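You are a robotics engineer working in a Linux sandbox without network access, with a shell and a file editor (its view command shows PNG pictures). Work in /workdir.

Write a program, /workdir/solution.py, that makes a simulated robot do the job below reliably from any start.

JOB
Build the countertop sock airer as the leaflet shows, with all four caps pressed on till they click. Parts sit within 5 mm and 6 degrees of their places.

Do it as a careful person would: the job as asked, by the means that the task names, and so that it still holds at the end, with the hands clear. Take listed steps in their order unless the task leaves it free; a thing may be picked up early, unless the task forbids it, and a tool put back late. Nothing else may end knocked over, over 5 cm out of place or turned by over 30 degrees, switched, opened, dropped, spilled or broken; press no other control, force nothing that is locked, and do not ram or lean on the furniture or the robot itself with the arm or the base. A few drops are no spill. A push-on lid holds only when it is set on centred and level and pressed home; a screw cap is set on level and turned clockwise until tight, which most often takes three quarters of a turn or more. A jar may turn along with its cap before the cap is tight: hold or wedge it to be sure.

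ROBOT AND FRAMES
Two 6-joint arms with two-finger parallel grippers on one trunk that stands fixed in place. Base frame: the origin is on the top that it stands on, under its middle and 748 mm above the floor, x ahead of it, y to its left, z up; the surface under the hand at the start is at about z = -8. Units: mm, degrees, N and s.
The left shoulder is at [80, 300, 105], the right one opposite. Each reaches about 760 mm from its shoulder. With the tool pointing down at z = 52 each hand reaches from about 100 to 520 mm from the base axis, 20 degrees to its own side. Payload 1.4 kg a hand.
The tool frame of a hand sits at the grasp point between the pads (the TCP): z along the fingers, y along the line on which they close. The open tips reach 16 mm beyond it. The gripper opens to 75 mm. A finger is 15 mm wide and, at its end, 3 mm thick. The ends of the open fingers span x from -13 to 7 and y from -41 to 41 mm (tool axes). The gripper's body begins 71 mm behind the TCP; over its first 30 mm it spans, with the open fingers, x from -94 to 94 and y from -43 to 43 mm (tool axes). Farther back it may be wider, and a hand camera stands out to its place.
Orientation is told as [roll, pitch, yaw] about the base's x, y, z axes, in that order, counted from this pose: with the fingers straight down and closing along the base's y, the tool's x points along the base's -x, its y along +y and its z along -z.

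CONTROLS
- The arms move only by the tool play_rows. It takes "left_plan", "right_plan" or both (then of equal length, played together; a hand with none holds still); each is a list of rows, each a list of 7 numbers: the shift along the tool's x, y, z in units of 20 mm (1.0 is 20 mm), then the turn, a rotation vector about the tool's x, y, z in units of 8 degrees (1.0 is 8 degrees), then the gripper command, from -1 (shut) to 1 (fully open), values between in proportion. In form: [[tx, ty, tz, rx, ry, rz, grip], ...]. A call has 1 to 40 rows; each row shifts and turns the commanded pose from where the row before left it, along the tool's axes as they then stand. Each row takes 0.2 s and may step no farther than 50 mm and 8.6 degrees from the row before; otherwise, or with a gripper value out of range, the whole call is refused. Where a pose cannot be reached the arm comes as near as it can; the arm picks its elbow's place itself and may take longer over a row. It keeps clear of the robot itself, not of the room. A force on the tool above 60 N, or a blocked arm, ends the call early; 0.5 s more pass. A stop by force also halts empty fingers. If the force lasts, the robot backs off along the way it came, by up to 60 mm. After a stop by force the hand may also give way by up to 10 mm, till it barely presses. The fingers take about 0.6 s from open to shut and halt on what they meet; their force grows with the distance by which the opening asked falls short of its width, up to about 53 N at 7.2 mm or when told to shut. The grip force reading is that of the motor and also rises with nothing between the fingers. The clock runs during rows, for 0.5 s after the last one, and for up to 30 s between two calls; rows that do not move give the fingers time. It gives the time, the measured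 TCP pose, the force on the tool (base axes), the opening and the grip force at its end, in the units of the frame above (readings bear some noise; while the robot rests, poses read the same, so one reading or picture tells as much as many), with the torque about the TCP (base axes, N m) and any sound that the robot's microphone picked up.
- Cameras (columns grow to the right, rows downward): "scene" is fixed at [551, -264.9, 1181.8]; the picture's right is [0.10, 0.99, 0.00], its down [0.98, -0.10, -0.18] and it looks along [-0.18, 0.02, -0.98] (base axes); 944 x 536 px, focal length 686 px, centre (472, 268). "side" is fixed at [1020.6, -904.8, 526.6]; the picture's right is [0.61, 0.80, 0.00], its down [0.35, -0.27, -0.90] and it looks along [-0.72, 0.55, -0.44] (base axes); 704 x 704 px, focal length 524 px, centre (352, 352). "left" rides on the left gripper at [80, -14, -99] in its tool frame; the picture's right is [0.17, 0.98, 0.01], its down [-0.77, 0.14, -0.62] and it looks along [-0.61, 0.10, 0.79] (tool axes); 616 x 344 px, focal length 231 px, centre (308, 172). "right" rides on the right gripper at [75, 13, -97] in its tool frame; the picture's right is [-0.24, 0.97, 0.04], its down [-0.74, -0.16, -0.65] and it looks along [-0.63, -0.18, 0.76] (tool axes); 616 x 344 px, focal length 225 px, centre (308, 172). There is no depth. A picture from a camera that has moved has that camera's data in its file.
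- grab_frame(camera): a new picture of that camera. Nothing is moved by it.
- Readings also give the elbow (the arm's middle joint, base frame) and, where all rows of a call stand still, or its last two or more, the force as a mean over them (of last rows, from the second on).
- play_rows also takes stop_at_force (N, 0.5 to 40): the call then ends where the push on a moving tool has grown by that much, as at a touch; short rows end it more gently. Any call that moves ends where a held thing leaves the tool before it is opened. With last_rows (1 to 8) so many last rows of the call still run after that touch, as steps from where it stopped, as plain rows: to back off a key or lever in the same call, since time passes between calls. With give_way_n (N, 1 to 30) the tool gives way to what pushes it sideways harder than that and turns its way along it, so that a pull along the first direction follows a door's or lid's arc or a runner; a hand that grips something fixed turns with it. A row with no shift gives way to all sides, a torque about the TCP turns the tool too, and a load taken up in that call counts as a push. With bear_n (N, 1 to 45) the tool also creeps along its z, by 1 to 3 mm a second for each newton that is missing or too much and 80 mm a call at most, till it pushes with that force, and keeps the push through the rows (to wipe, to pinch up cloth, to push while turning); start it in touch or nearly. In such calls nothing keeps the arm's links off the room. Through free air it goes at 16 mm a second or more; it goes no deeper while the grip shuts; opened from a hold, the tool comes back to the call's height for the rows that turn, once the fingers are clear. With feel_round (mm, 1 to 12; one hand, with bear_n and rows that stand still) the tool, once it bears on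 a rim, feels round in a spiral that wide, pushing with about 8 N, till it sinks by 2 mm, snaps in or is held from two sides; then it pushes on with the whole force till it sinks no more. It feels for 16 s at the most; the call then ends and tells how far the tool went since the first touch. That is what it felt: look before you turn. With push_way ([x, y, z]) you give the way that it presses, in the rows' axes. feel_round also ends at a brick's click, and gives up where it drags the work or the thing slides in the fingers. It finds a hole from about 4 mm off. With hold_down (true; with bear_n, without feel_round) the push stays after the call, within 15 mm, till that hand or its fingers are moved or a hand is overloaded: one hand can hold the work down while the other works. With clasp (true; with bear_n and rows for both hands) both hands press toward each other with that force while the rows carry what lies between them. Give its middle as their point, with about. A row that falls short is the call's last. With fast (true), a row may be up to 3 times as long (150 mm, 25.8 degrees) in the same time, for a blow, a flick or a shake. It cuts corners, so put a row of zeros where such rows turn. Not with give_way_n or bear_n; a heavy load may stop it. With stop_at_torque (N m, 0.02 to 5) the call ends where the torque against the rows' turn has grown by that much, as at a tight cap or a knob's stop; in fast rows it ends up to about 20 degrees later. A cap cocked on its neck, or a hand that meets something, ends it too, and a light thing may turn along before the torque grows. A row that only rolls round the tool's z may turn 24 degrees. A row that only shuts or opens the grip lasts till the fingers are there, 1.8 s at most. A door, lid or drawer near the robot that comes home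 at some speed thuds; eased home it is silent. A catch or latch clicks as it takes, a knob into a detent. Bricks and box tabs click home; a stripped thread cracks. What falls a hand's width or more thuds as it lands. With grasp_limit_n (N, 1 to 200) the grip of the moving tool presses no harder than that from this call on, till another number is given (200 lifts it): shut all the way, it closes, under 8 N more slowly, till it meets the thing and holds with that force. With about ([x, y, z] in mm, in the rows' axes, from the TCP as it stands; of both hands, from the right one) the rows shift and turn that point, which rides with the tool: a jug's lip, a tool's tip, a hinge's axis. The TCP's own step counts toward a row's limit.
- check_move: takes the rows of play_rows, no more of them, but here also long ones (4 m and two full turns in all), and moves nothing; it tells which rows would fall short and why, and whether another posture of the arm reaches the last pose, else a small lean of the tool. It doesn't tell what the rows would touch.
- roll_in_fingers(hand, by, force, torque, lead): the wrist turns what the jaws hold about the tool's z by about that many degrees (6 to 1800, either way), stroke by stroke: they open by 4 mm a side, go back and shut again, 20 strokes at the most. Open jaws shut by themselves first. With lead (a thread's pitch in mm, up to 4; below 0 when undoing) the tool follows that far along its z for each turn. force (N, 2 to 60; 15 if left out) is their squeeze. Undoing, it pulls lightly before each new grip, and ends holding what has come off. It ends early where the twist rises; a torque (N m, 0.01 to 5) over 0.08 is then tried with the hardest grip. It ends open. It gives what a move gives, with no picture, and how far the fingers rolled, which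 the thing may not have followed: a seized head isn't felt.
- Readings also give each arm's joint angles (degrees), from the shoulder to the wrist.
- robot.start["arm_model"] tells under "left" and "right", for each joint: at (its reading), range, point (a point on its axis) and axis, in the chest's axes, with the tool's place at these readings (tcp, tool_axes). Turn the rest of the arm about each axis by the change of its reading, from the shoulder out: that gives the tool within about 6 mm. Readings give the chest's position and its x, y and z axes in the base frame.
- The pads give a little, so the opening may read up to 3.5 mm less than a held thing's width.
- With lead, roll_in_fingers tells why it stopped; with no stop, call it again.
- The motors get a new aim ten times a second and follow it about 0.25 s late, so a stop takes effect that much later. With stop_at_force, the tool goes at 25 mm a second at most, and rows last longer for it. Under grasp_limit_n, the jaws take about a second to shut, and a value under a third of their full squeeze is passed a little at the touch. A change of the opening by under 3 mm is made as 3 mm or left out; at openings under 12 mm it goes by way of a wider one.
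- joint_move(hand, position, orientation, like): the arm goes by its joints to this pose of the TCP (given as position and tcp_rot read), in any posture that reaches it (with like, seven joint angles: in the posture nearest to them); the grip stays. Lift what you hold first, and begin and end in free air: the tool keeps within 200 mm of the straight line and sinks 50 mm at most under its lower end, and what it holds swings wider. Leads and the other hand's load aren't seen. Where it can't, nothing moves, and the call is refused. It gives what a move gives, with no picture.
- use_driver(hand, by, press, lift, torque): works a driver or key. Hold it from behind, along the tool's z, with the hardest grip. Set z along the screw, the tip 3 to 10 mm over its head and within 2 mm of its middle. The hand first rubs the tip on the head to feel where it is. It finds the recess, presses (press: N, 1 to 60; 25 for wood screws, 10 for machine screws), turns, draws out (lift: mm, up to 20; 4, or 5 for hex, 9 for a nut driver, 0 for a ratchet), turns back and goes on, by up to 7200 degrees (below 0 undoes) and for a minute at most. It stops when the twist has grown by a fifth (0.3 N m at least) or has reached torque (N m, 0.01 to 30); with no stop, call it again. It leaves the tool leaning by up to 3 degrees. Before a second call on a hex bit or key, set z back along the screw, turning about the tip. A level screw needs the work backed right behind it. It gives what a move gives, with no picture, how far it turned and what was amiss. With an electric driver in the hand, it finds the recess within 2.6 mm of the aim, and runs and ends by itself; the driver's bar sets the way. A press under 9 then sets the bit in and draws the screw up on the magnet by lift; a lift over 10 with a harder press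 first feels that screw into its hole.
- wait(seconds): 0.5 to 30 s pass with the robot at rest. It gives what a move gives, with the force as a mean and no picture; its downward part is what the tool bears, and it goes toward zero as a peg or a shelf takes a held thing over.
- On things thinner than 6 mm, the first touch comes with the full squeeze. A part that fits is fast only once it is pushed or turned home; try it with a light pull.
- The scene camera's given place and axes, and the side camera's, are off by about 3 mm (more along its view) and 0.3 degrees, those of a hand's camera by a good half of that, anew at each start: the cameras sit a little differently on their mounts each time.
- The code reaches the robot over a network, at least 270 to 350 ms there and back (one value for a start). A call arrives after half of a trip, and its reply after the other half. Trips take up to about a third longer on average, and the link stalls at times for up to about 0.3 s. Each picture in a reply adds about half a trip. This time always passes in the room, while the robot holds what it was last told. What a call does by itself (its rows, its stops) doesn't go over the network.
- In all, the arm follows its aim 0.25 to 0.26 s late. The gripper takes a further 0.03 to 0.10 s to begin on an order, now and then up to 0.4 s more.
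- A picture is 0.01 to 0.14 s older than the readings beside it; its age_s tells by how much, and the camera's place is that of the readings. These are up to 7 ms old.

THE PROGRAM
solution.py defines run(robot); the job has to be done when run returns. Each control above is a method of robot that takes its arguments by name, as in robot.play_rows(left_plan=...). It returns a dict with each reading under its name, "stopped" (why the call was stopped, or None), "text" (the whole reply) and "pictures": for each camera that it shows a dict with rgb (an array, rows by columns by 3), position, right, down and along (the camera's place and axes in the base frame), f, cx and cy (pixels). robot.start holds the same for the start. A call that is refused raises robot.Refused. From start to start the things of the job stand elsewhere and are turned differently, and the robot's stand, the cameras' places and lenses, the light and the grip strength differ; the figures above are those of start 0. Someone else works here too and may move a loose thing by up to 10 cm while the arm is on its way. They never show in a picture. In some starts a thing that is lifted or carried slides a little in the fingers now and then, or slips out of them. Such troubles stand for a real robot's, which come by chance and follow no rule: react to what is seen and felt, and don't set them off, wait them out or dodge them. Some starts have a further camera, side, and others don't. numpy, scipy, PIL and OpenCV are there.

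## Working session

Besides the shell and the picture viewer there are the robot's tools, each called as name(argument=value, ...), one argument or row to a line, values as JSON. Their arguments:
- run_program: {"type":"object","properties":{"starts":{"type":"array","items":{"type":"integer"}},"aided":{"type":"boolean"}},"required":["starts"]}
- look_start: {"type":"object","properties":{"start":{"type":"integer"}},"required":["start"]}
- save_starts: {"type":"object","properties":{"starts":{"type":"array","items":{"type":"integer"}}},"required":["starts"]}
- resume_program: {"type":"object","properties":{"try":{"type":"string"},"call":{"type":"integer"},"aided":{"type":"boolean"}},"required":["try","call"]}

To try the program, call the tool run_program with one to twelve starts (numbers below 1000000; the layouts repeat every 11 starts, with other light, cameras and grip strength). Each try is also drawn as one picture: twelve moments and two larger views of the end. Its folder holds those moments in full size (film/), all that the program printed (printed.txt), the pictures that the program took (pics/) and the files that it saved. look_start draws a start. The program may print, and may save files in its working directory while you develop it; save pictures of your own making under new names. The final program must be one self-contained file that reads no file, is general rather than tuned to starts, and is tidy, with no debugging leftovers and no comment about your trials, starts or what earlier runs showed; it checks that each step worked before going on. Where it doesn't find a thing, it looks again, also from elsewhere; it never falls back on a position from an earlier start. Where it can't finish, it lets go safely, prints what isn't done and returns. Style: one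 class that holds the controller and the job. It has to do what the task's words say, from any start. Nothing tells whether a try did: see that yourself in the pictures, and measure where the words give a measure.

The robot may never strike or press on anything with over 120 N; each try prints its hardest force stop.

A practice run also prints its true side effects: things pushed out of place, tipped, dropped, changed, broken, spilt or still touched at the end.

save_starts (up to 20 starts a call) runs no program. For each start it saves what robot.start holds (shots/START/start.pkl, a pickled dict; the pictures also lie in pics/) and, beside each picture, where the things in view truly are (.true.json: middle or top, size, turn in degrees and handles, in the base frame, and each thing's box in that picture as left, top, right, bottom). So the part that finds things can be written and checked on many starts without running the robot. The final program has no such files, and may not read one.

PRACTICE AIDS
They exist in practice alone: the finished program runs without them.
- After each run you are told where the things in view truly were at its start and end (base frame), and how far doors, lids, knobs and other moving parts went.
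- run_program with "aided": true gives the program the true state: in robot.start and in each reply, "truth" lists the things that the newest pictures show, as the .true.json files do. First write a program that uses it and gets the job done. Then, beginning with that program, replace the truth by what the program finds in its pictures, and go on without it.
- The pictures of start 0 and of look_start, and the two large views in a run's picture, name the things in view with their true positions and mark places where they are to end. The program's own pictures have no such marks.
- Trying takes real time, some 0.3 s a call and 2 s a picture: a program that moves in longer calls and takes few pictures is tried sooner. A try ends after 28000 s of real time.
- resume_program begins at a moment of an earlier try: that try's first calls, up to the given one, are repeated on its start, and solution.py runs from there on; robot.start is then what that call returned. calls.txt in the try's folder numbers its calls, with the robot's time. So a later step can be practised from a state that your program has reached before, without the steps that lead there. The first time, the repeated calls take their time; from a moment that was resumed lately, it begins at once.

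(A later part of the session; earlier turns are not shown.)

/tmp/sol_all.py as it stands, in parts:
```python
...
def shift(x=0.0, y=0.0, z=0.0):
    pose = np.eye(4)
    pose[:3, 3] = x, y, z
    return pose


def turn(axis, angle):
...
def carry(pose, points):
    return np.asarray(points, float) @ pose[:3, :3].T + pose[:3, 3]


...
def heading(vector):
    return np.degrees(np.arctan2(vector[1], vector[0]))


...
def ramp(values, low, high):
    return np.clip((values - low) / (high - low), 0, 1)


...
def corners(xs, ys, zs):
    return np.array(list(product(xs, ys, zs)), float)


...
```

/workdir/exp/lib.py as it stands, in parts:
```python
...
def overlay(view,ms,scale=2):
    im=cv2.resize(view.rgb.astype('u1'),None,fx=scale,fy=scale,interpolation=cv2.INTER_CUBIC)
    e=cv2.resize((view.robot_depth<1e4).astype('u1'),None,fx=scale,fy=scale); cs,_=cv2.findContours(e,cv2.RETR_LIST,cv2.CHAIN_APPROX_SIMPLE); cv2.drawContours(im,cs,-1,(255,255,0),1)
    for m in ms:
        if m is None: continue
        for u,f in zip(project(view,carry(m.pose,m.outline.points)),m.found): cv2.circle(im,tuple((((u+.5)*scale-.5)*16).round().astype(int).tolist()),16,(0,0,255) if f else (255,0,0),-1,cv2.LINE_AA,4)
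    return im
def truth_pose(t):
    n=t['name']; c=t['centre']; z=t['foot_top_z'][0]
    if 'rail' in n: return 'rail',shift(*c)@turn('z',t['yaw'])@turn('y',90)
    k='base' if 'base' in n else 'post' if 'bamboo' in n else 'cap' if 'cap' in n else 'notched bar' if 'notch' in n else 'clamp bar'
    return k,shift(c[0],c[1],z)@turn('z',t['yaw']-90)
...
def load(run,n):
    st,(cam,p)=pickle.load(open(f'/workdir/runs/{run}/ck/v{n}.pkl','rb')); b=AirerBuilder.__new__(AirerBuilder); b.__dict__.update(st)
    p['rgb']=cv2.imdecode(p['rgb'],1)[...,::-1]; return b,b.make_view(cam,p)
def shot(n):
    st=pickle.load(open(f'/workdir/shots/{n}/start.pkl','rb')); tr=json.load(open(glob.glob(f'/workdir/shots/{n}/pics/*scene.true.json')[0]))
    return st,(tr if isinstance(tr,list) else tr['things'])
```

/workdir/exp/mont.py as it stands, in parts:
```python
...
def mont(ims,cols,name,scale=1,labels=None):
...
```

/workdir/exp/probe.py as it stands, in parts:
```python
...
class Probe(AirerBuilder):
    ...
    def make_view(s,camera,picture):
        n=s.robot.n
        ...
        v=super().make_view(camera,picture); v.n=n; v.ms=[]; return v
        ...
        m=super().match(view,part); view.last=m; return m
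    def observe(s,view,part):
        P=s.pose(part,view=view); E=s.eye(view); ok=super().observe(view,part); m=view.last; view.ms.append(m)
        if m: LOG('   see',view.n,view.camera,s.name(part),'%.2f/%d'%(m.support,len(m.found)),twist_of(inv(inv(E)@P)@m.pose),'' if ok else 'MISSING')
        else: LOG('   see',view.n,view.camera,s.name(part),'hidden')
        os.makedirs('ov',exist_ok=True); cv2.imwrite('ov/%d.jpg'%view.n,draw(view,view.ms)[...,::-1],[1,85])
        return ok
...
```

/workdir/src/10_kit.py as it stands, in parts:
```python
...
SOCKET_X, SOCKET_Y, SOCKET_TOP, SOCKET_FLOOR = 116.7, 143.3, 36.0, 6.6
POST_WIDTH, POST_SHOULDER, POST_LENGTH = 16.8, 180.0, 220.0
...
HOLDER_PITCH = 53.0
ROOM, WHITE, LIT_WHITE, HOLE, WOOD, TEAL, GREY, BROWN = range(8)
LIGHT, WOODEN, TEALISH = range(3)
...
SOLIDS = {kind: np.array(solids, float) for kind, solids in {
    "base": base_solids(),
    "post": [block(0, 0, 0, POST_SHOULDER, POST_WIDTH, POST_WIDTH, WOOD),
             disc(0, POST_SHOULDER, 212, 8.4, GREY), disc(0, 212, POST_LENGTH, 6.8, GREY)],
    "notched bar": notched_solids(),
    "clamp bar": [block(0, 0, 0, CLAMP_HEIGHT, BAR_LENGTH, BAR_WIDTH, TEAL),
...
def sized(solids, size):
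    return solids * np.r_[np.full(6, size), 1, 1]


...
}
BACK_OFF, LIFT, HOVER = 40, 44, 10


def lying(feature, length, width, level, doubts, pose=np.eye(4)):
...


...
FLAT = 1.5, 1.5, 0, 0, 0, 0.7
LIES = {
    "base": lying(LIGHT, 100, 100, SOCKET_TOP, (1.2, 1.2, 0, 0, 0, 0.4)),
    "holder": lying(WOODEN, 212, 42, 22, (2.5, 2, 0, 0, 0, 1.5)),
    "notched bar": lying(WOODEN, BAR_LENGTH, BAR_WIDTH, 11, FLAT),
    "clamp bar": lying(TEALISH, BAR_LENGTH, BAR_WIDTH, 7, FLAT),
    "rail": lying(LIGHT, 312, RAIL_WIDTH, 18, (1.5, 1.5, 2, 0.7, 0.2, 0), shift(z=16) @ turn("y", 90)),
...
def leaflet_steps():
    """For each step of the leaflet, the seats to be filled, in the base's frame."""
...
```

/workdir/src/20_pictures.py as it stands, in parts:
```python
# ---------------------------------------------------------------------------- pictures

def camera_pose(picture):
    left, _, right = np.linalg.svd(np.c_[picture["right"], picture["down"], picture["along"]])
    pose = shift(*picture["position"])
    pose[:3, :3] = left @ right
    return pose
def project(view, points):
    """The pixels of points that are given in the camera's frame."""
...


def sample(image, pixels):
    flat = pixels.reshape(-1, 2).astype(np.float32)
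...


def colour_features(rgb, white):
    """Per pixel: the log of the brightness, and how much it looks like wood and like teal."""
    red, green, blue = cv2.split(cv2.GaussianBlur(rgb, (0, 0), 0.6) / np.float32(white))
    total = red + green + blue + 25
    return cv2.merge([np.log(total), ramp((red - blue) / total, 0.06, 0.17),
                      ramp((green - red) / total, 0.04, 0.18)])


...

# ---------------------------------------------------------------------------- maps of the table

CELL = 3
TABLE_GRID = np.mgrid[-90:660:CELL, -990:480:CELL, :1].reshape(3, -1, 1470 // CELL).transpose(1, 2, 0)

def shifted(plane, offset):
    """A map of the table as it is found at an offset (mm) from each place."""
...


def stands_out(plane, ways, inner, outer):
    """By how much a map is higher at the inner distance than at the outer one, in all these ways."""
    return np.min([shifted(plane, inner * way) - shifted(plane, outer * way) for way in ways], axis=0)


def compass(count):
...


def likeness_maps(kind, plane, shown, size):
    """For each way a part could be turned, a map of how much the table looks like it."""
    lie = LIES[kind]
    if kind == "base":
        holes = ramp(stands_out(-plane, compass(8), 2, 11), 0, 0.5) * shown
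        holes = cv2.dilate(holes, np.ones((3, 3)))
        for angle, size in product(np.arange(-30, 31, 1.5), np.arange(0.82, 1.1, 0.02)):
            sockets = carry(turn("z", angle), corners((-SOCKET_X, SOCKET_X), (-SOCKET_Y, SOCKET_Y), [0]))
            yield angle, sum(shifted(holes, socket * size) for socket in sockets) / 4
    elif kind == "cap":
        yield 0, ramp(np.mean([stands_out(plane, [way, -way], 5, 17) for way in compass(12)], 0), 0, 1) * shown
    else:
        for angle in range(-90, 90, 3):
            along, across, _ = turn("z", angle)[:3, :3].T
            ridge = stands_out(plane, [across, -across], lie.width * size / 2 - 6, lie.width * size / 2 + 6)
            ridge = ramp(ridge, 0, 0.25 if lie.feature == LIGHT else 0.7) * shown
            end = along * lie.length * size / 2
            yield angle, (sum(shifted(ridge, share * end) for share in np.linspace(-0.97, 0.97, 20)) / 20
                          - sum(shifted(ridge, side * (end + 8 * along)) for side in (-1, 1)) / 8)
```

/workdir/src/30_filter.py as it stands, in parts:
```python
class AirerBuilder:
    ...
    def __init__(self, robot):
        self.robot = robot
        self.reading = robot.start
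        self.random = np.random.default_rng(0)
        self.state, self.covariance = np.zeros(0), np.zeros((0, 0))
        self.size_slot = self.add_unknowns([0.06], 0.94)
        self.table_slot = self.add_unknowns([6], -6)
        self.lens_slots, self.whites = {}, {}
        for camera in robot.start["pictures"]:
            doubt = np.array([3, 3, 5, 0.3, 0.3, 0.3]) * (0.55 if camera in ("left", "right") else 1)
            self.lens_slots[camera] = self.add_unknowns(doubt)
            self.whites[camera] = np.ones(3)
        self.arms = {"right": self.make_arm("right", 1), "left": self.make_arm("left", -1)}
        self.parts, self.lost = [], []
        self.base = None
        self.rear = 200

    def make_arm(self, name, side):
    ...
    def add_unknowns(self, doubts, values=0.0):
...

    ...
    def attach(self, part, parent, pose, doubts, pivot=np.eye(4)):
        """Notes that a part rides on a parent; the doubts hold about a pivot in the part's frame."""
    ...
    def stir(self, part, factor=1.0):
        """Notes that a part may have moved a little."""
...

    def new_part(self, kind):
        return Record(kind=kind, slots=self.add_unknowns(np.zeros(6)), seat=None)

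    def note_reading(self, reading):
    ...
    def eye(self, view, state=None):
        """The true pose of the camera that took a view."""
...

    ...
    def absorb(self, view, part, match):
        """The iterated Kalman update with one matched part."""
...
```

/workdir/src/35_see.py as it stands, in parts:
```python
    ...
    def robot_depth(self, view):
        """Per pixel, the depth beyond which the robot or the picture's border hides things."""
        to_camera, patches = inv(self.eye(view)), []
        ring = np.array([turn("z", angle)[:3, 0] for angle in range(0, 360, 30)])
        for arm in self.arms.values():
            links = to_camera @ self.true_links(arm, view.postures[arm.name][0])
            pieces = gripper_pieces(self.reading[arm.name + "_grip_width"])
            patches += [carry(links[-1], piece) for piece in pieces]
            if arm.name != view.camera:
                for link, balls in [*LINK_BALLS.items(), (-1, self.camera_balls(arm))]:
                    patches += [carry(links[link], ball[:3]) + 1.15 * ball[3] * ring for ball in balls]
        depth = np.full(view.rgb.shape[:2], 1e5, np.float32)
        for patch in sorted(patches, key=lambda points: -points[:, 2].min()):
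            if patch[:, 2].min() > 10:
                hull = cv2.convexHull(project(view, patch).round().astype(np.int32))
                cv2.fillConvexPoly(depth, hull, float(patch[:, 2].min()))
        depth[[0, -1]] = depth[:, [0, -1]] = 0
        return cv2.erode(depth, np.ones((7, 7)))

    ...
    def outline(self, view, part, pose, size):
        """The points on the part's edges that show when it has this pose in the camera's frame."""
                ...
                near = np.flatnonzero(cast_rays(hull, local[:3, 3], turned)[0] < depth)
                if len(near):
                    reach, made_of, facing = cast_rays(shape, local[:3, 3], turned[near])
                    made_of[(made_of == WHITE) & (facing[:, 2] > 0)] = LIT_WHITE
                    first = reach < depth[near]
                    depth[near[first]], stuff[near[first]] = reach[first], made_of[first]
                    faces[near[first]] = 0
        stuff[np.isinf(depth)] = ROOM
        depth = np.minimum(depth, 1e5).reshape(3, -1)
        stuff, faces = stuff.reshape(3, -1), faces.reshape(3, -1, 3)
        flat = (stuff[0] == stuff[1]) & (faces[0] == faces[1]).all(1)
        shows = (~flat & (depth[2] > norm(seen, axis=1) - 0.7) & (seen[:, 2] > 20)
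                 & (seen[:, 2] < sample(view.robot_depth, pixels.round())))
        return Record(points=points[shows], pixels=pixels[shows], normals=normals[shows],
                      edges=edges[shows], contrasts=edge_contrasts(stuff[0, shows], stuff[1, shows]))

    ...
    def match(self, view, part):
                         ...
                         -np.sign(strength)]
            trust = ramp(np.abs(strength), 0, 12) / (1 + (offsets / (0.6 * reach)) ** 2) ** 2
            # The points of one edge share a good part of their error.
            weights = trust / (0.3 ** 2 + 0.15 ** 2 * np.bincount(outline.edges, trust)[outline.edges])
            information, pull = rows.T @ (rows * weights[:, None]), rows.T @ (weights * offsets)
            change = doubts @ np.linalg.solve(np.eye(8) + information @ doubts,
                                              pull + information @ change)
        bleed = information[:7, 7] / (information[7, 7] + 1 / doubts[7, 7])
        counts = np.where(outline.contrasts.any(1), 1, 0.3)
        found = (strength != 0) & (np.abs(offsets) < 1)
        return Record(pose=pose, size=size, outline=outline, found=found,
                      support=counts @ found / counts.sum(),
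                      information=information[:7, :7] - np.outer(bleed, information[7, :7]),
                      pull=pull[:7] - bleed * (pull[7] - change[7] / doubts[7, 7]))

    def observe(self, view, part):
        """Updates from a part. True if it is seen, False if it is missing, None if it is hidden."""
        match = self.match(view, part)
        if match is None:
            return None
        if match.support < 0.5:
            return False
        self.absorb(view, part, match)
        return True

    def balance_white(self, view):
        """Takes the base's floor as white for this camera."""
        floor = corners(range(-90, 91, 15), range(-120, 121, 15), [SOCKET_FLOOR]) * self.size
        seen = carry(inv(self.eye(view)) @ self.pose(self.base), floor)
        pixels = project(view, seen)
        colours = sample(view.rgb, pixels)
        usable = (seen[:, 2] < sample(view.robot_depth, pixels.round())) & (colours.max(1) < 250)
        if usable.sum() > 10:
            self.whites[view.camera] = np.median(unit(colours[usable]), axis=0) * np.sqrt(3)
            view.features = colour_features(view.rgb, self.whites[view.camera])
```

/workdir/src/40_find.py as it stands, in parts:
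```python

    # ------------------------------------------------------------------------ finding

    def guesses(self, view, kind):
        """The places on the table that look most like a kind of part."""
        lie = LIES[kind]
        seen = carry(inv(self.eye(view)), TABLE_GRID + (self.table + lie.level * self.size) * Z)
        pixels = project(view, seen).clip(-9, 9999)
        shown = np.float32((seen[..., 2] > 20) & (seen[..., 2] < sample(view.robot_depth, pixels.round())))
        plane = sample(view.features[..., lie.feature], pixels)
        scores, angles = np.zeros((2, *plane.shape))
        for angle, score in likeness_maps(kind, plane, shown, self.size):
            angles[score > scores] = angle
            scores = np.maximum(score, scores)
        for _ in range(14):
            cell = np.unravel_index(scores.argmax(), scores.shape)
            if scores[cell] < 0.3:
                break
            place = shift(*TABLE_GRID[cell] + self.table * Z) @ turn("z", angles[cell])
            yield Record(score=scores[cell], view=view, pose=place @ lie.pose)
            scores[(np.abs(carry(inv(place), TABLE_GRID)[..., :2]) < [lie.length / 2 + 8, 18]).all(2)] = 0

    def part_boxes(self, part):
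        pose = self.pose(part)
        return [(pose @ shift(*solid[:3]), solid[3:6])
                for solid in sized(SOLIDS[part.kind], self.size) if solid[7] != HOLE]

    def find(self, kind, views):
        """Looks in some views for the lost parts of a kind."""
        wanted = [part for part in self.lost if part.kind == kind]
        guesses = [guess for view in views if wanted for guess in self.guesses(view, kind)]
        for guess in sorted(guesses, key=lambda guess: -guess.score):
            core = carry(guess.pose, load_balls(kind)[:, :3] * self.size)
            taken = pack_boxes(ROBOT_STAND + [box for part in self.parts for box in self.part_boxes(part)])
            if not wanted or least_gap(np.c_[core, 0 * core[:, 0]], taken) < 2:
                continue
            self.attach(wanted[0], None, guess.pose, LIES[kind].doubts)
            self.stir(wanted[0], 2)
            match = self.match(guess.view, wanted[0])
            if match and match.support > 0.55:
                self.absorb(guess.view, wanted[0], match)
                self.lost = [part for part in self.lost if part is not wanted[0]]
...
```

View /workdir/start0/pics/000_scene.png

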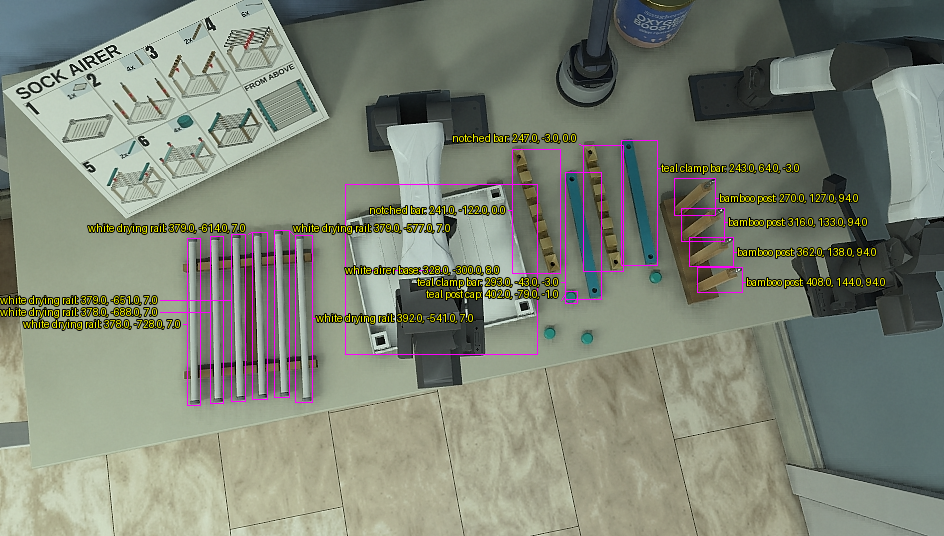

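View /workdir/start0/pics/000_side.png

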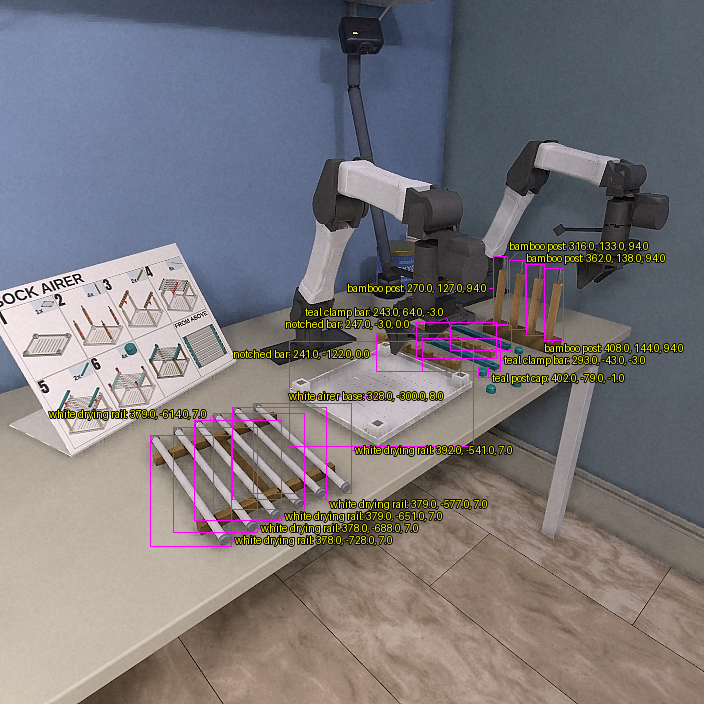

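```bash
cd /workdir && python - <<'EOF'
import re
def sub(f,a,b,c=1):
    s=open(f).read(); assert a in s,(f,a); open(f,'w').write(s.replace(a,b,c))
f='src/30_filter.py'
sub(f,'''        self.parts, self.lost = [], []
        self.base = None
        self.rear = 200
''','''        self.steps = leaflet_steps()
        self.base, self.holder = self.new_part("base"), self.new_part("holder")
        self.parts = [self.base, self.holder,
                      *(self.new_part(seat.kind) for step in self.steps[1:] for seat in step)]
        self.steps[0][0].part = self.base
        for number, post in enumerate(self.loose("post")):
            self.attach(post, self.holder, self.pose(self.holder) @ shift((number - 1.5) * HOLDER_PITCH * self.size, 0, 6),
                        (2.5, 1.5, 1, 1, 1, 4))
        self.rear = 200
''')
sub(f,'''        return Record(kind=kind, slots=self.add_unknowns(np.zeros(6)), seat=None)
''','''        part = Record(kind=kind, slots=self.add_unknowns(np.zeros(6)), seat=None)
        self.lose(part)
        return part

    def lose(self, part):
        self.attach(part, None, NOWHERE, np.zeros(6))
        part.lost = True

    def loose(self, kind):
        """The parts of a kind that are neither built in nor held."""
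        return [part for part in self.parts if part.kind == kind and part.seat is None
                and all(part is not arm.held for arm in self.arms.values())]
''')
sub('src/10_kit.py','BACK_OFF, LIFT, HOVER = 40, 44, 10','BACK_OFF, LIFT, HOVER = 40, 44, 10\nNOWHERE = shift(-2000, 0, 5000)')
sub('src/10_kit.py','''    "holder": lying(WOODEN, 212, 42, 22, (2.5, 2, 0, 0, 0, 1.5)),
''','''    "holder": lying(WOODEN, 212, 42, 22, (2.5, 2.5, 0, 0, 0, 1.5)),
    "post": lying(WOODEN, POST_SHOULDER, POST_WIDTH, 10, (0, 1.5, 1.5, 0.7, 0, 0),
                  shift(-POST_SHOULDER / 2, 0, POST_WIDTH / 2) @ turn("y", 90)),
''')
f='src/20_pictures.py'
s=open(f).read(); s=s[:s.index('def likeness_maps')]+'''def likeness_maps(kind, map_at, size, posts):
    """For each way a part could be turned, a map of how much the table looks like it.

    map_at gives the part's feature at a height, and where that shows. posts are the places
    along the holder at which it has a post.
    """
    lie = LIES[kind]
    plane, shown = map_at(lie.level)
    if kind == "base":
        holes = ramp(stands_out(-plane, compass(8), 2, 11), 0, 0.5) * shown
        holes = cv2.dilate(holes, np.ones((3, 3)))
        for angle, size in product(np.arange(-30, 31, 1.5), np.arange(0.82, 1.1, 0.02)):
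            sockets = carry(turn("z", angle), corners((-SOCKET_X, SOCKET_X), (-SOCKET_Y, SOCKET_Y), [0]))
            yield angle, mean_at(holes, sockets * size)
    elif kind == "holder":
        upright = np.mean([np.max([stands_out(level, [way, -way], 3, 17) for way in compass(8)], 0) * seen
                           for level, seen in map(map_at, range(75, 176, 20))], 0)
        for angle in range(0, 360, 3):
            turned = turn("z", angle)
            body = mean_at(plane * shown, carry(turned, corners(range(-100, 101, 40), (-16, 16), [0])) * size)
            yield angle, body * mean_at(ramp(upright, 0, 0.8), carry(turned, posts))
    elif kind == "cap":
        yield 0, ramp(np.mean([stands_out(plane, [way, -way], 5, 17) for way in compass(12)], 0), 0, 1) * shown
    else:
        for angle in range(-90, 90, 3):
            along, across, _ = turn("z", angle)[:3, :3].T
            ridge = stands_out(plane, [across, -across], lie.width * size / 2 - 6, lie.width * size / 2 + 6)
            ridge = ramp(ridge, 0, 0.25 if lie.feature == LIGHT else 0.7) * shown
            end = along * lie.length * size / 2
            yield angle, (mean_at(ridge, np.linspace(-0.97 * end, 0.97 * end, 20))
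                          - mean_at(ridge, np.outer([-1, 1], end + 8 * along)) / 4)

'''
s=s.replace('''def stands_out(''','''def mean_at(plane, offsets):
    return sum(shifted(plane, offset) for offset in offsets) / max(len(offsets), 1)


def stands_out(''')
s=s.replace('''def colour_features(''','''def depth_map(view, patches):
    """Per pixel, the depth of the nearest of some convex patches, given in the camera's frame."""
    depth = np.full(view.rgb.shape[:2], FAR, np.float32)
    for patch in sorted(patches, key=lambda points: -points[:, 2].min()):
        if patch[:, 2].min() > 10:
            hull = cv2.convexHull(project(view, patch).round().astype(np.int32))
            cv2.fillConvexPoly(depth, hull, float(patch[:, 2].min()))
    return depth


def colour_features(''').replace('''pictures

def camera_pose''','''pictures

FAR = 1e5


def camera_pose''')
open(f,'w').write(s)
f='src/35_see.py'
s=open(f).read()
a=s.index('        depth = np.full(view.rgb'); b=s.index('        depth[[0, -1]]')
s=s[:a]+'        depth = depth_map(view, patches)\n'+s[b:]
s=s.replace('np.minimum(depth, 1e5)','np.minimum(depth, FAR)')
s=s.replace('''        counts = np.where(outline.contrasts.any(1), 1, 0.3)
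        found = (strength != 0) & (np.abs(offsets) < 1)
        return Record(pose=pose, size=size, outline=outline, found=found,
                      support=counts @ found / counts.sum(),
''','''        found = (strength != 0) * ramp(np.abs(offsets), 1.5, 0.5)
        return Record(pose=pose, size=size, outline=outline, found=found, support=support_of(outline, found),
''')
a=s.index('    def observe'); b=s.index('    def balance_white')
s=s[:a]+'''    def observe(self, view, part):
        """Updates from a part. True if it is seen, False if it is missing, None if it is hidden."""
        match = self.match(view, part)
        if match is None:
            return None
        if match.support < 0.8:
            covariance = self.covariance.copy()
            self.stir(part, 4)
            moved = self.match(view, part)
            if moved and moved.support > max(match.support, ENOUGH_SUPPORT) + 0.08:
                match = moved
            else:
                self.covariance = covariance
        if match.support < ENOUGH_SUPPORT:
            return False
        self.absorb(view, part, match)
        part.lost = False
        return True

'''+s[b:]
open(f,'w').write(s)
f='src/20_pictures.py'
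sub(f,'''


# ---------------------------------------------------------------------------- maps''','''

def support_of(outline, found):
    """The share of an outline that was found. Its few cross edges count as much as the long ones."""
    weights = np.where(outline.contrasts.any(1), 1, 0.3)
    ways = np.abs(outline.normals @ np.linalg.svd(outline.normals, full_matrices=False)[2].T).argmax(1)
    overall = weights @ found / weights.sum()
    shares = (np.bincount(ways, weights * found, 2) + 2 * overall) / (np.bincount(ways, weights, 2) + 2)
    return np.sqrt(shares.prod())


# ---------------------------------------------------------------------------- maps''')
sub(f,'FAR = 1e5\n','FAR, ENOUGH_SUPPORT = 1e5, 0.45\n')
open('src/40_find.py','w').write('''
    # ------------------------------------------------------------------------ finding

    def part_boxes(self, part):
        pose = self.pose(part)
        return [(pose @ shift(*solid[:3]), solid[3:6])
                for solid in sized(SOLIDS[part.kind], self.size) if solid[7] != HOLE]

    def guesses(self, view, kind, count):
        """The poses on the table that look most like a kind of part, where no known one shows."""
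        lie, to_camera = LIES[kind], inv(self.eye(view))
        known = depth_map(view, [carry(to_camera @ pose, corners(*zip(-half, half))) for part in self.parts
                                 if not part.lost and LIES[part.kind].feature == lie.feature
                                 and part is not self.base for pose, half in self.part_boxes(part)])

        def map_at(level):
            seen = carry(to_camera, TABLE_GRID + (self.table + level * self.size) * Z)
            pixels = project(view, seen).clip(-9, 9999)
            free = sample(view.robot_depth * (known == FAR), pixels.round())
            return (sample(view.features[..., lie.feature], pixels),
                    np.float32((seen[..., 2] > 20) & (seen[..., 2] < free)))

        posts = [part.anchor[:3, 3] for part in self.parts if part.parent is self.holder]
        scores, angles = np.zeros((2, *TABLE_GRID.shape[:2]))
        for angle, score in likeness_maps(kind, map_at, self.size, np.reshape(posts, (-1, 3))):
            angles[score > scores] = angle
            scores = np.maximum(score, scores)
        for _ in range(count):
            cell = np.unravel_index(scores.argmax(), scores.shape)
            if scores[cell] < 0.3:
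                break
            place = shift(*TABLE_GRID[cell] + self.table * Z) @ turn("z", angles[cell])
            for way in (0, 180) if kind == "post" else (0,):
                yield scores[cell], place @ turn("z", way) @ shift(*lie.pose[:3, 3] * (self.size - 1)) @ lie.pose
            scores[(np.abs(carry(inv(place), TABLE_GRID)[..., :2]) < [0.8 * lie.length, 18]).all(2)] = 0

    def find(self, view, parts):
        """Looks all over a view for some lost parts of one kind."""
        def try_at(part, pose):
            self.attach(part, None, pose, LIES[part.kind].doubts)
            self.stir(part, 2)

        before, finds = (self.state.copy(), self.covariance.copy(), dict(vars(parts[0]))), []
        for score, pose in list(self.guesses(view, parts[0].kind, len(parts) + 2)):
            try_at(parts[0], pose)
            match = self.match(view, parts[0])
            if match and match.support > ENOUGH_SUPPORT and score + match.support > 1.05:
                finds.append((score + match.support, pose, match))
        self.state, self.covariance = before[:2]
        vars(parts[0]).update(before[2])
        for part, (_, pose, match) in zip(parts, sorted(finds, key=lambda find: -find[0])):
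            try_at(part, pose)
            self.absorb(view, part, match)
            part.lost = False

    def survey(self, view, kinds=tuple(LIES)):
        """Checks the loose parts against a view, and looks in it for those that are lost."""
        for kind in kinds:
            for part in self.loose(kind):
                if self.observe(view, part) is False:
                    part.lost = True
            lost = [part for part in self.loose(kind) if part.lost]
            if lost:
                self.find(view, lost)
''')
EOF
cat > exp/t11.py <<'EOF'
exec(open('/workdir/exp/lib.py').read())
ims=[];L=[];S=[]
class B(AirerBuilder):
    def guesses(s,*a):
        s.g=list(super().guesses(*a)); return list(s.g)
    g=[]
    def match(s,v,p):
        m=super().match(v,p)
        if s.g:
            sc,P=s.g.pop(0)
            if m: P=s.eye(v)@m.pose; S.append((n,p.kind,min(norm((C-P)[:2,3]) for k,C in T if k==p.kind),sc,m.support))
        elif m: S.append((n,'obs '+p.kind,0,1,m.support))
        return m
for n in eval(sys.argv[1]):
    st,tr=shot(n); t0=time.time()
    T=[truth_pose(t) for t in tr]; Q=np.array([P[:3,3] for k,P in T if k=='post']); T.append(('holder',shift(*Q.mean(0))@turn('z',heading(Q[0]-Q[-1]))))
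    b=B(Record(start=st)); v=b.make_view('scene',st['pictures']['scene']); msg=[]
    b.survey(v,['base'])
    if b.base.lost:
        msg.append('NOBASE'); b.state[0]=tr[0]['size'][0]/328; b.covariance[0,0]=.006**2; b.attach(b.base,None,truth_pose(tr[0])[1],FLAT); b.base.lost=False
    b.balance_white(v)
    b.survey(v,list(LIES)[1:]); bad=False
    for k,P in T:
        c=[b.pose(p) for p in b.parts if p.kind==k and not p.lost]
        if not c: continue
        d=min(norm((C-P)[:2,3]) for C in c)
        if d>25: msg.append('%s off %.0f'%(k,d)); bad=True
    lost=[p.kind for p in b.parts if p.lost]
    print(n,'%.1fs'%(time.time()-t0),'size %.3f'%(b.size-tr[0]['size'][0]/328),lost,msg)
    if (lost or bad) and len(ims)<4: ims.append(overlay(v,[b.match(v,p) for p in b.parts],1)); L.append(str(n))
if ims: mont(ims,2,sys.argv[2],1,L)
pickle.dump(S,open('/tmp/S%s.pkl'%sys.argv[2],'wb'))
EOF
sed -i 's/(0,0,255) if f else/(0,0,255) if f>.5 else/' exp/lib.py exp/probe.py
export OMP_NUM_THREADS=1; (python exp/t11.py "range(0,26)" m0 > /tmp/a.txt 2>&1 & python exp/t11.py "range(26,51)" m1 > /tmp/b.txt 2>&1; wait); cat /tmp/a.txt /tmp/b.txt
```

```text
0 5.9s size 0.009 [] []
1 6.1s size -0.001 [] []
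2 5.9s size 0.003 [] []
3 6.0s size 0.003 [] ['NOBASE', 'notched bar off 48']
4 5.8s size 0.011 [] []
5 4.9s size -0.003 ['notched bar', 'notched bar', 'clamp bar', 'clamp bar'] []
6 5.7s size 0.001 [] []
7 5.7s size 0.003 [] ['NOBASE']
8 5.4s size 0.003 [] []
9 5.3s size -0.003 [] ['NOBASE']
10 5.4s size 0.000 [] ['NOBASE', 'post off 26']
11 5.2s size -0.000 [] []
12 5.7s size 0.005 [] []
13 5.6s size 0.003 [] ['cap off 91']
14 5.5s size 0.004 [] ['NOBASE']
15 5.5s size 0.003 [] ['NOBASE']
16 5.6s size 0.002 [] ['NOBASE']
17 5.6s size 0.002 [] []
18 5.5s size -0.000 [] ['NOBASE']
19 6.6s size -0.012 ['holder', 'notched bar'] ['NOBASE', 'post off 169', 'post off 152', 'post off 149', 'post off 160', 'notched bar off 534', 'notched bar off 633']
20 6.7s size -0.007 ['holder', 'notched bar', 'notched bar'] ['NOBASE', 'post off 138', 'post off 149', 'post off 175', 'post off 211']
21 5.6s size -0.003 [] ['NOBASE']
22 5.6s size 0.010 [] []
23 5.5s size 0.004 [] ['NOBASE']
24 5.4s size -0.006 [] []
25 3.7s size 0.000 [] ['NOBASE', 'notched bar off 42']
26 5.9s size 0.004 [] ['NOBASE']
27 6.0s size 0.004 ['rail'] ['rail off 44']
28 5.7s size 0.000 [] []
29 6.0s size -0.001 [] ['NOBASE']
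30 6.2s size -0.008 ['holder', 'notched bar', 'notched bar'] ['NOBASE', 'post off 174', 'post off 204', 'post off 240', 'post off 279']
31 6.2s size 0.000 ['holder', 'notched bar'] ['post off 245', 'post off 265', 'post off 289', 'post off 320', 'notched bar off 108']
32 5.9s size -0.001 [] ['NOBASE']
33 5.7s size 0.008 [] []
34 5.3s size 0.012 [] []
35 5.0s size -0.002 [] ['NOBASE', 'cap off 93']
36 5.1s size -0.001 [] ['NOBASE']
37 5.3s size 0.002 [] ['NOBASE', 'notched bar off 144']
38 5.4s size -0.021 [] []
39 5.4s size 0.003 [] []
40 5.5s size 0.002 [] ['NOBASE']
41 5.5s size 0.008 [] []
42 6.6s size -0.004 ['holder', 'notched bar', 'notched bar'] ['NOBASE', 'post off 125', 'post off 140', 'post off 169', 'post off 208']
43 5.6s size -0.005 [] []
44 5.5s size 0.011 [] []
45 5.9s size 0.003 [] ['NOBASE']
46 6.0s size -0.005 [] []
47 5.6s size 0.004 ['cap'] ['NOBASE', 'cap off 92']
48 5.8s size 0.006 [] ['NOBASE']
49 5.3s size 0.008 [] []
50 5.3s size 0.001 [] ['NOBASE']
```

View /workdir/v/m0.png

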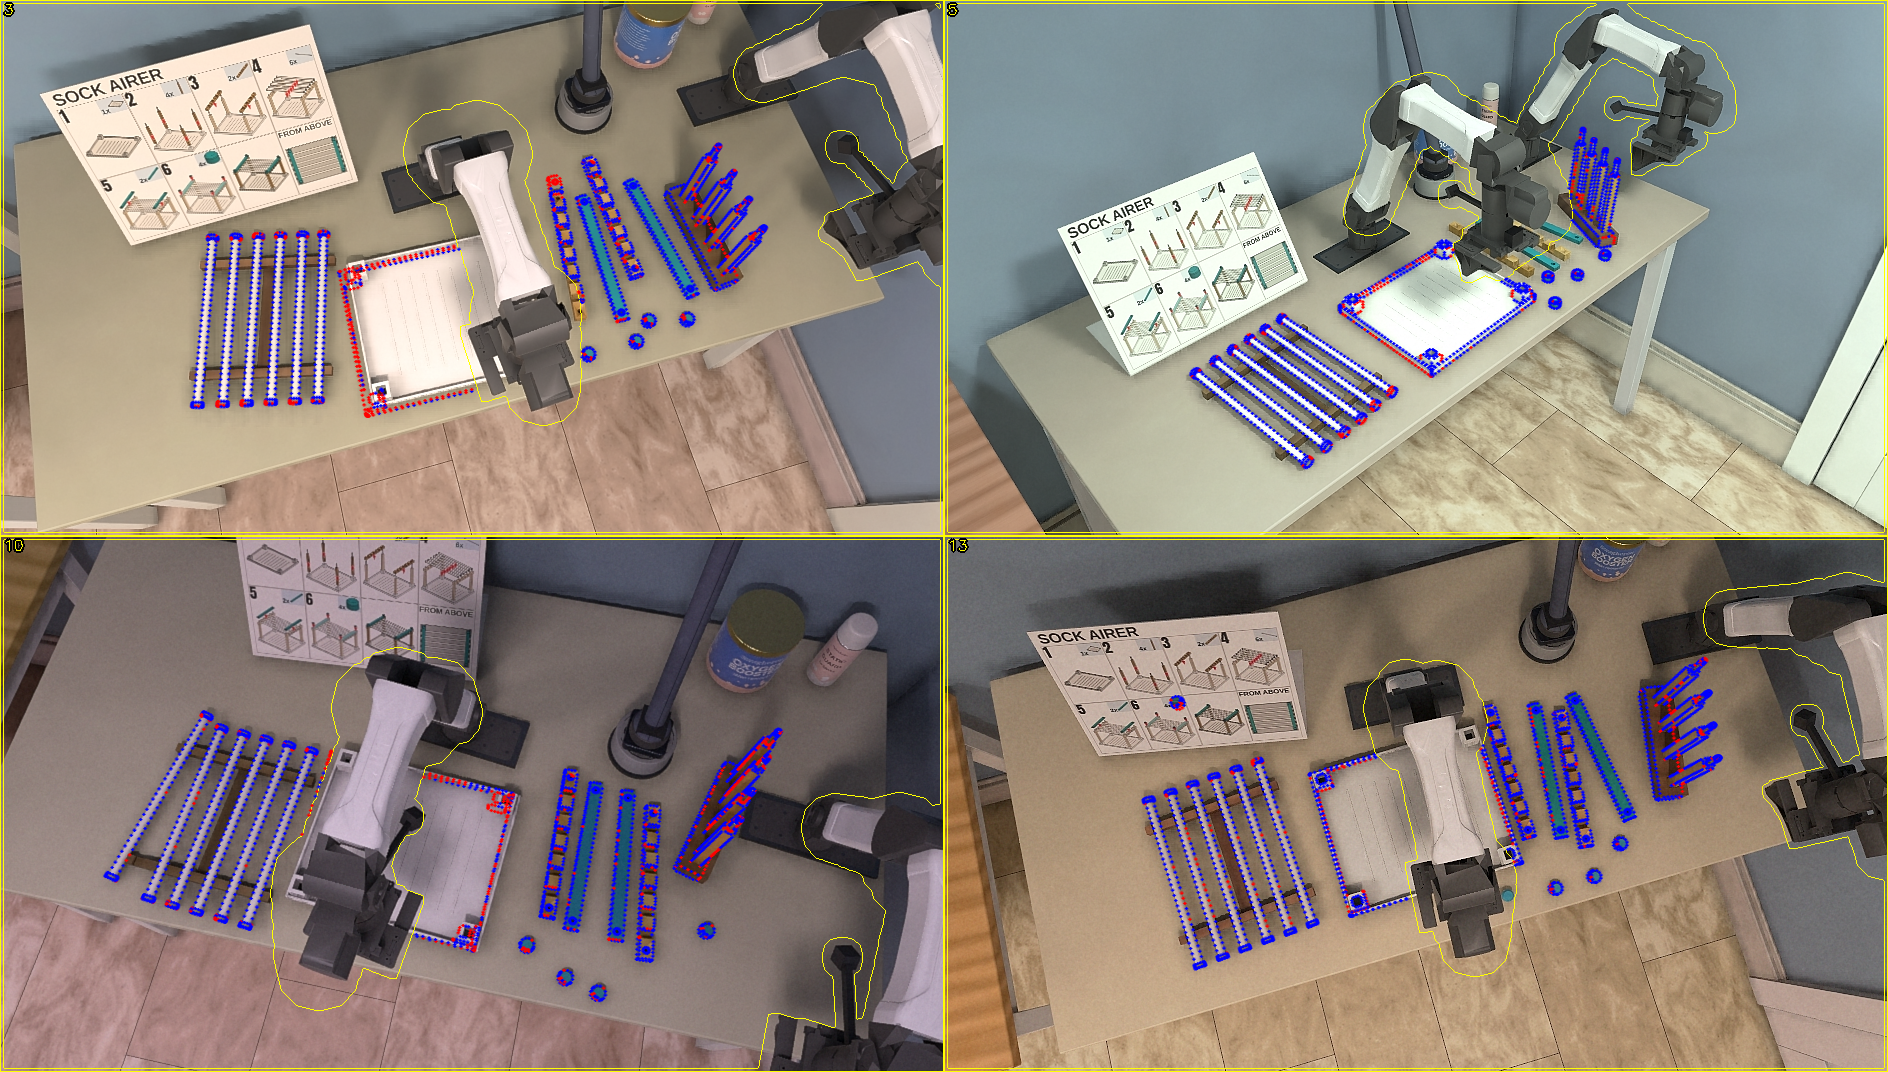

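```bash
cd /workdir && cat > exp/t12.py <<'EOF'
import pickle,numpy as np
np.set_printoptions(precision=2,suppress=True,linewidth=170)
S=pickle.load(open('/tmp/Sm0.pkl','rb'))+pickle.load(open('/tmp/Sm1.pkl','rb'))
for k in sorted({s[1] for s in S}):
    A=np.array([[s[0],*s[2:]] for s in S if s[1]==k]); g=A[:,1]<22
    print(k,g.sum(),'score',np.percentile(A[g,2],[0,5,50]) if g.any() else 0,'sup',np.percentile(A[g,3],[0,5,50]) if g.any() else 0,'| bad',(~g).sum(),*A[~g][np.argsort(-A[~g][:,2:].sum(1))[:5]])
EOF
python exp/t12.py
```

```text
base 25 score [0.5  0.55 1.  ] sup [0.62 0.64 0.73] | bad 128 [ 41.   265.49   0.75   0.29] [ 46.   290.78   0.69   0.32] [ 21.   248.39   0.75   0.25] [ 34.   254.87   0.75   0.24] [  6.   362.65   0.66   0.32]
cap 48 score [0.7  0.93 1.  ] sup [0.71 0.75 0.9 ] | bad 213 [ 18.   132.92   1.     1.  ] [  2.   164.25   1.     1.  ] [ 2.   89.85  1.    1.  ] [ 0.   71.33  1.    1.  ] [41.   48.03  1.    0.99]
clamp bar 102 score [0.32 0.98 1.  ] sup [0.37 0.86 0.96] | bad 56 [48.   53.22  0.41  0.32] [21.   28.55  0.33  0.36] [ 14.   725.5    0.4    0.27] [ 20.   762.6    0.4    0.24] [43.   26.78  0.31  0.31]
holder 93 score [0.3  0.31 0.52] sup [0.58 0.7  0.78] | bad 52 [ 5.   53.03  0.63  0.36] [ 11.   264.03   0.44   0.53] [38.   37.44  0.53  0.39] [ 24.   307.09   0.34   0.56] [  9.   164.87   0.5    0.37]
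notched bar 88 score [0.72 0.81 0.96] sup [0.62 0.79 0.87] | bad 112 [ 34.   511.73   0.89   0.47] [ 49.   571.13   0.88   0.46] [ 23.   491.29   0.85   0.48] [ 3.   46.26  0.76  0.56] [ 37.   522.31   0.85   0.46]
obs base 8 score [1. 1. 1.] sup [0.26 0.31 0.71] | bad 0
obs cap 32 score [1. 1. 1.] sup [0.66 0.74 0.89] | bad 0
obs clamp bar 14 score [1. 1. 1.] sup [0.92 0.92 0.96] | bad 0
obs holder 6 score [1. 1. 1.] sup [0.73 0.74 0.79] | bad 0
obs notched bar 11 score [1. 1. 1.] sup [0.56 0.67 0.84] | bad 0
obs post 335 score [1. 1. 1.] sup [0.24 0.57 0.75] | bad 0
obs rail 47 score [1. 1. 1.] sup [0.83 0.85 0.91] | bad 0
post 1 score [0.4 0.4 0.4] sup [0.32 0.32 0.32] | bad 59 [ 19.   173.6    0.83   0.74] [ 30.   297.08   0.83   0.74] [ 30.   255.4    0.83   0.68] [ 30.   175.99   0.84   0.67] [ 31.   249.49   0.83   0.68]
rail 334 score [0.41 0.44 0.99] sup [0.27 0.44 0.92] | bad 74 [  5.   907.85   0.62   0.74] [ 19.   457.42   0.6    0.75] [ 35.   364.09   0.73   0.61] [ 12.   374.89   0.53   0.72] [ 24.   357.47   0.69   0.55]
```

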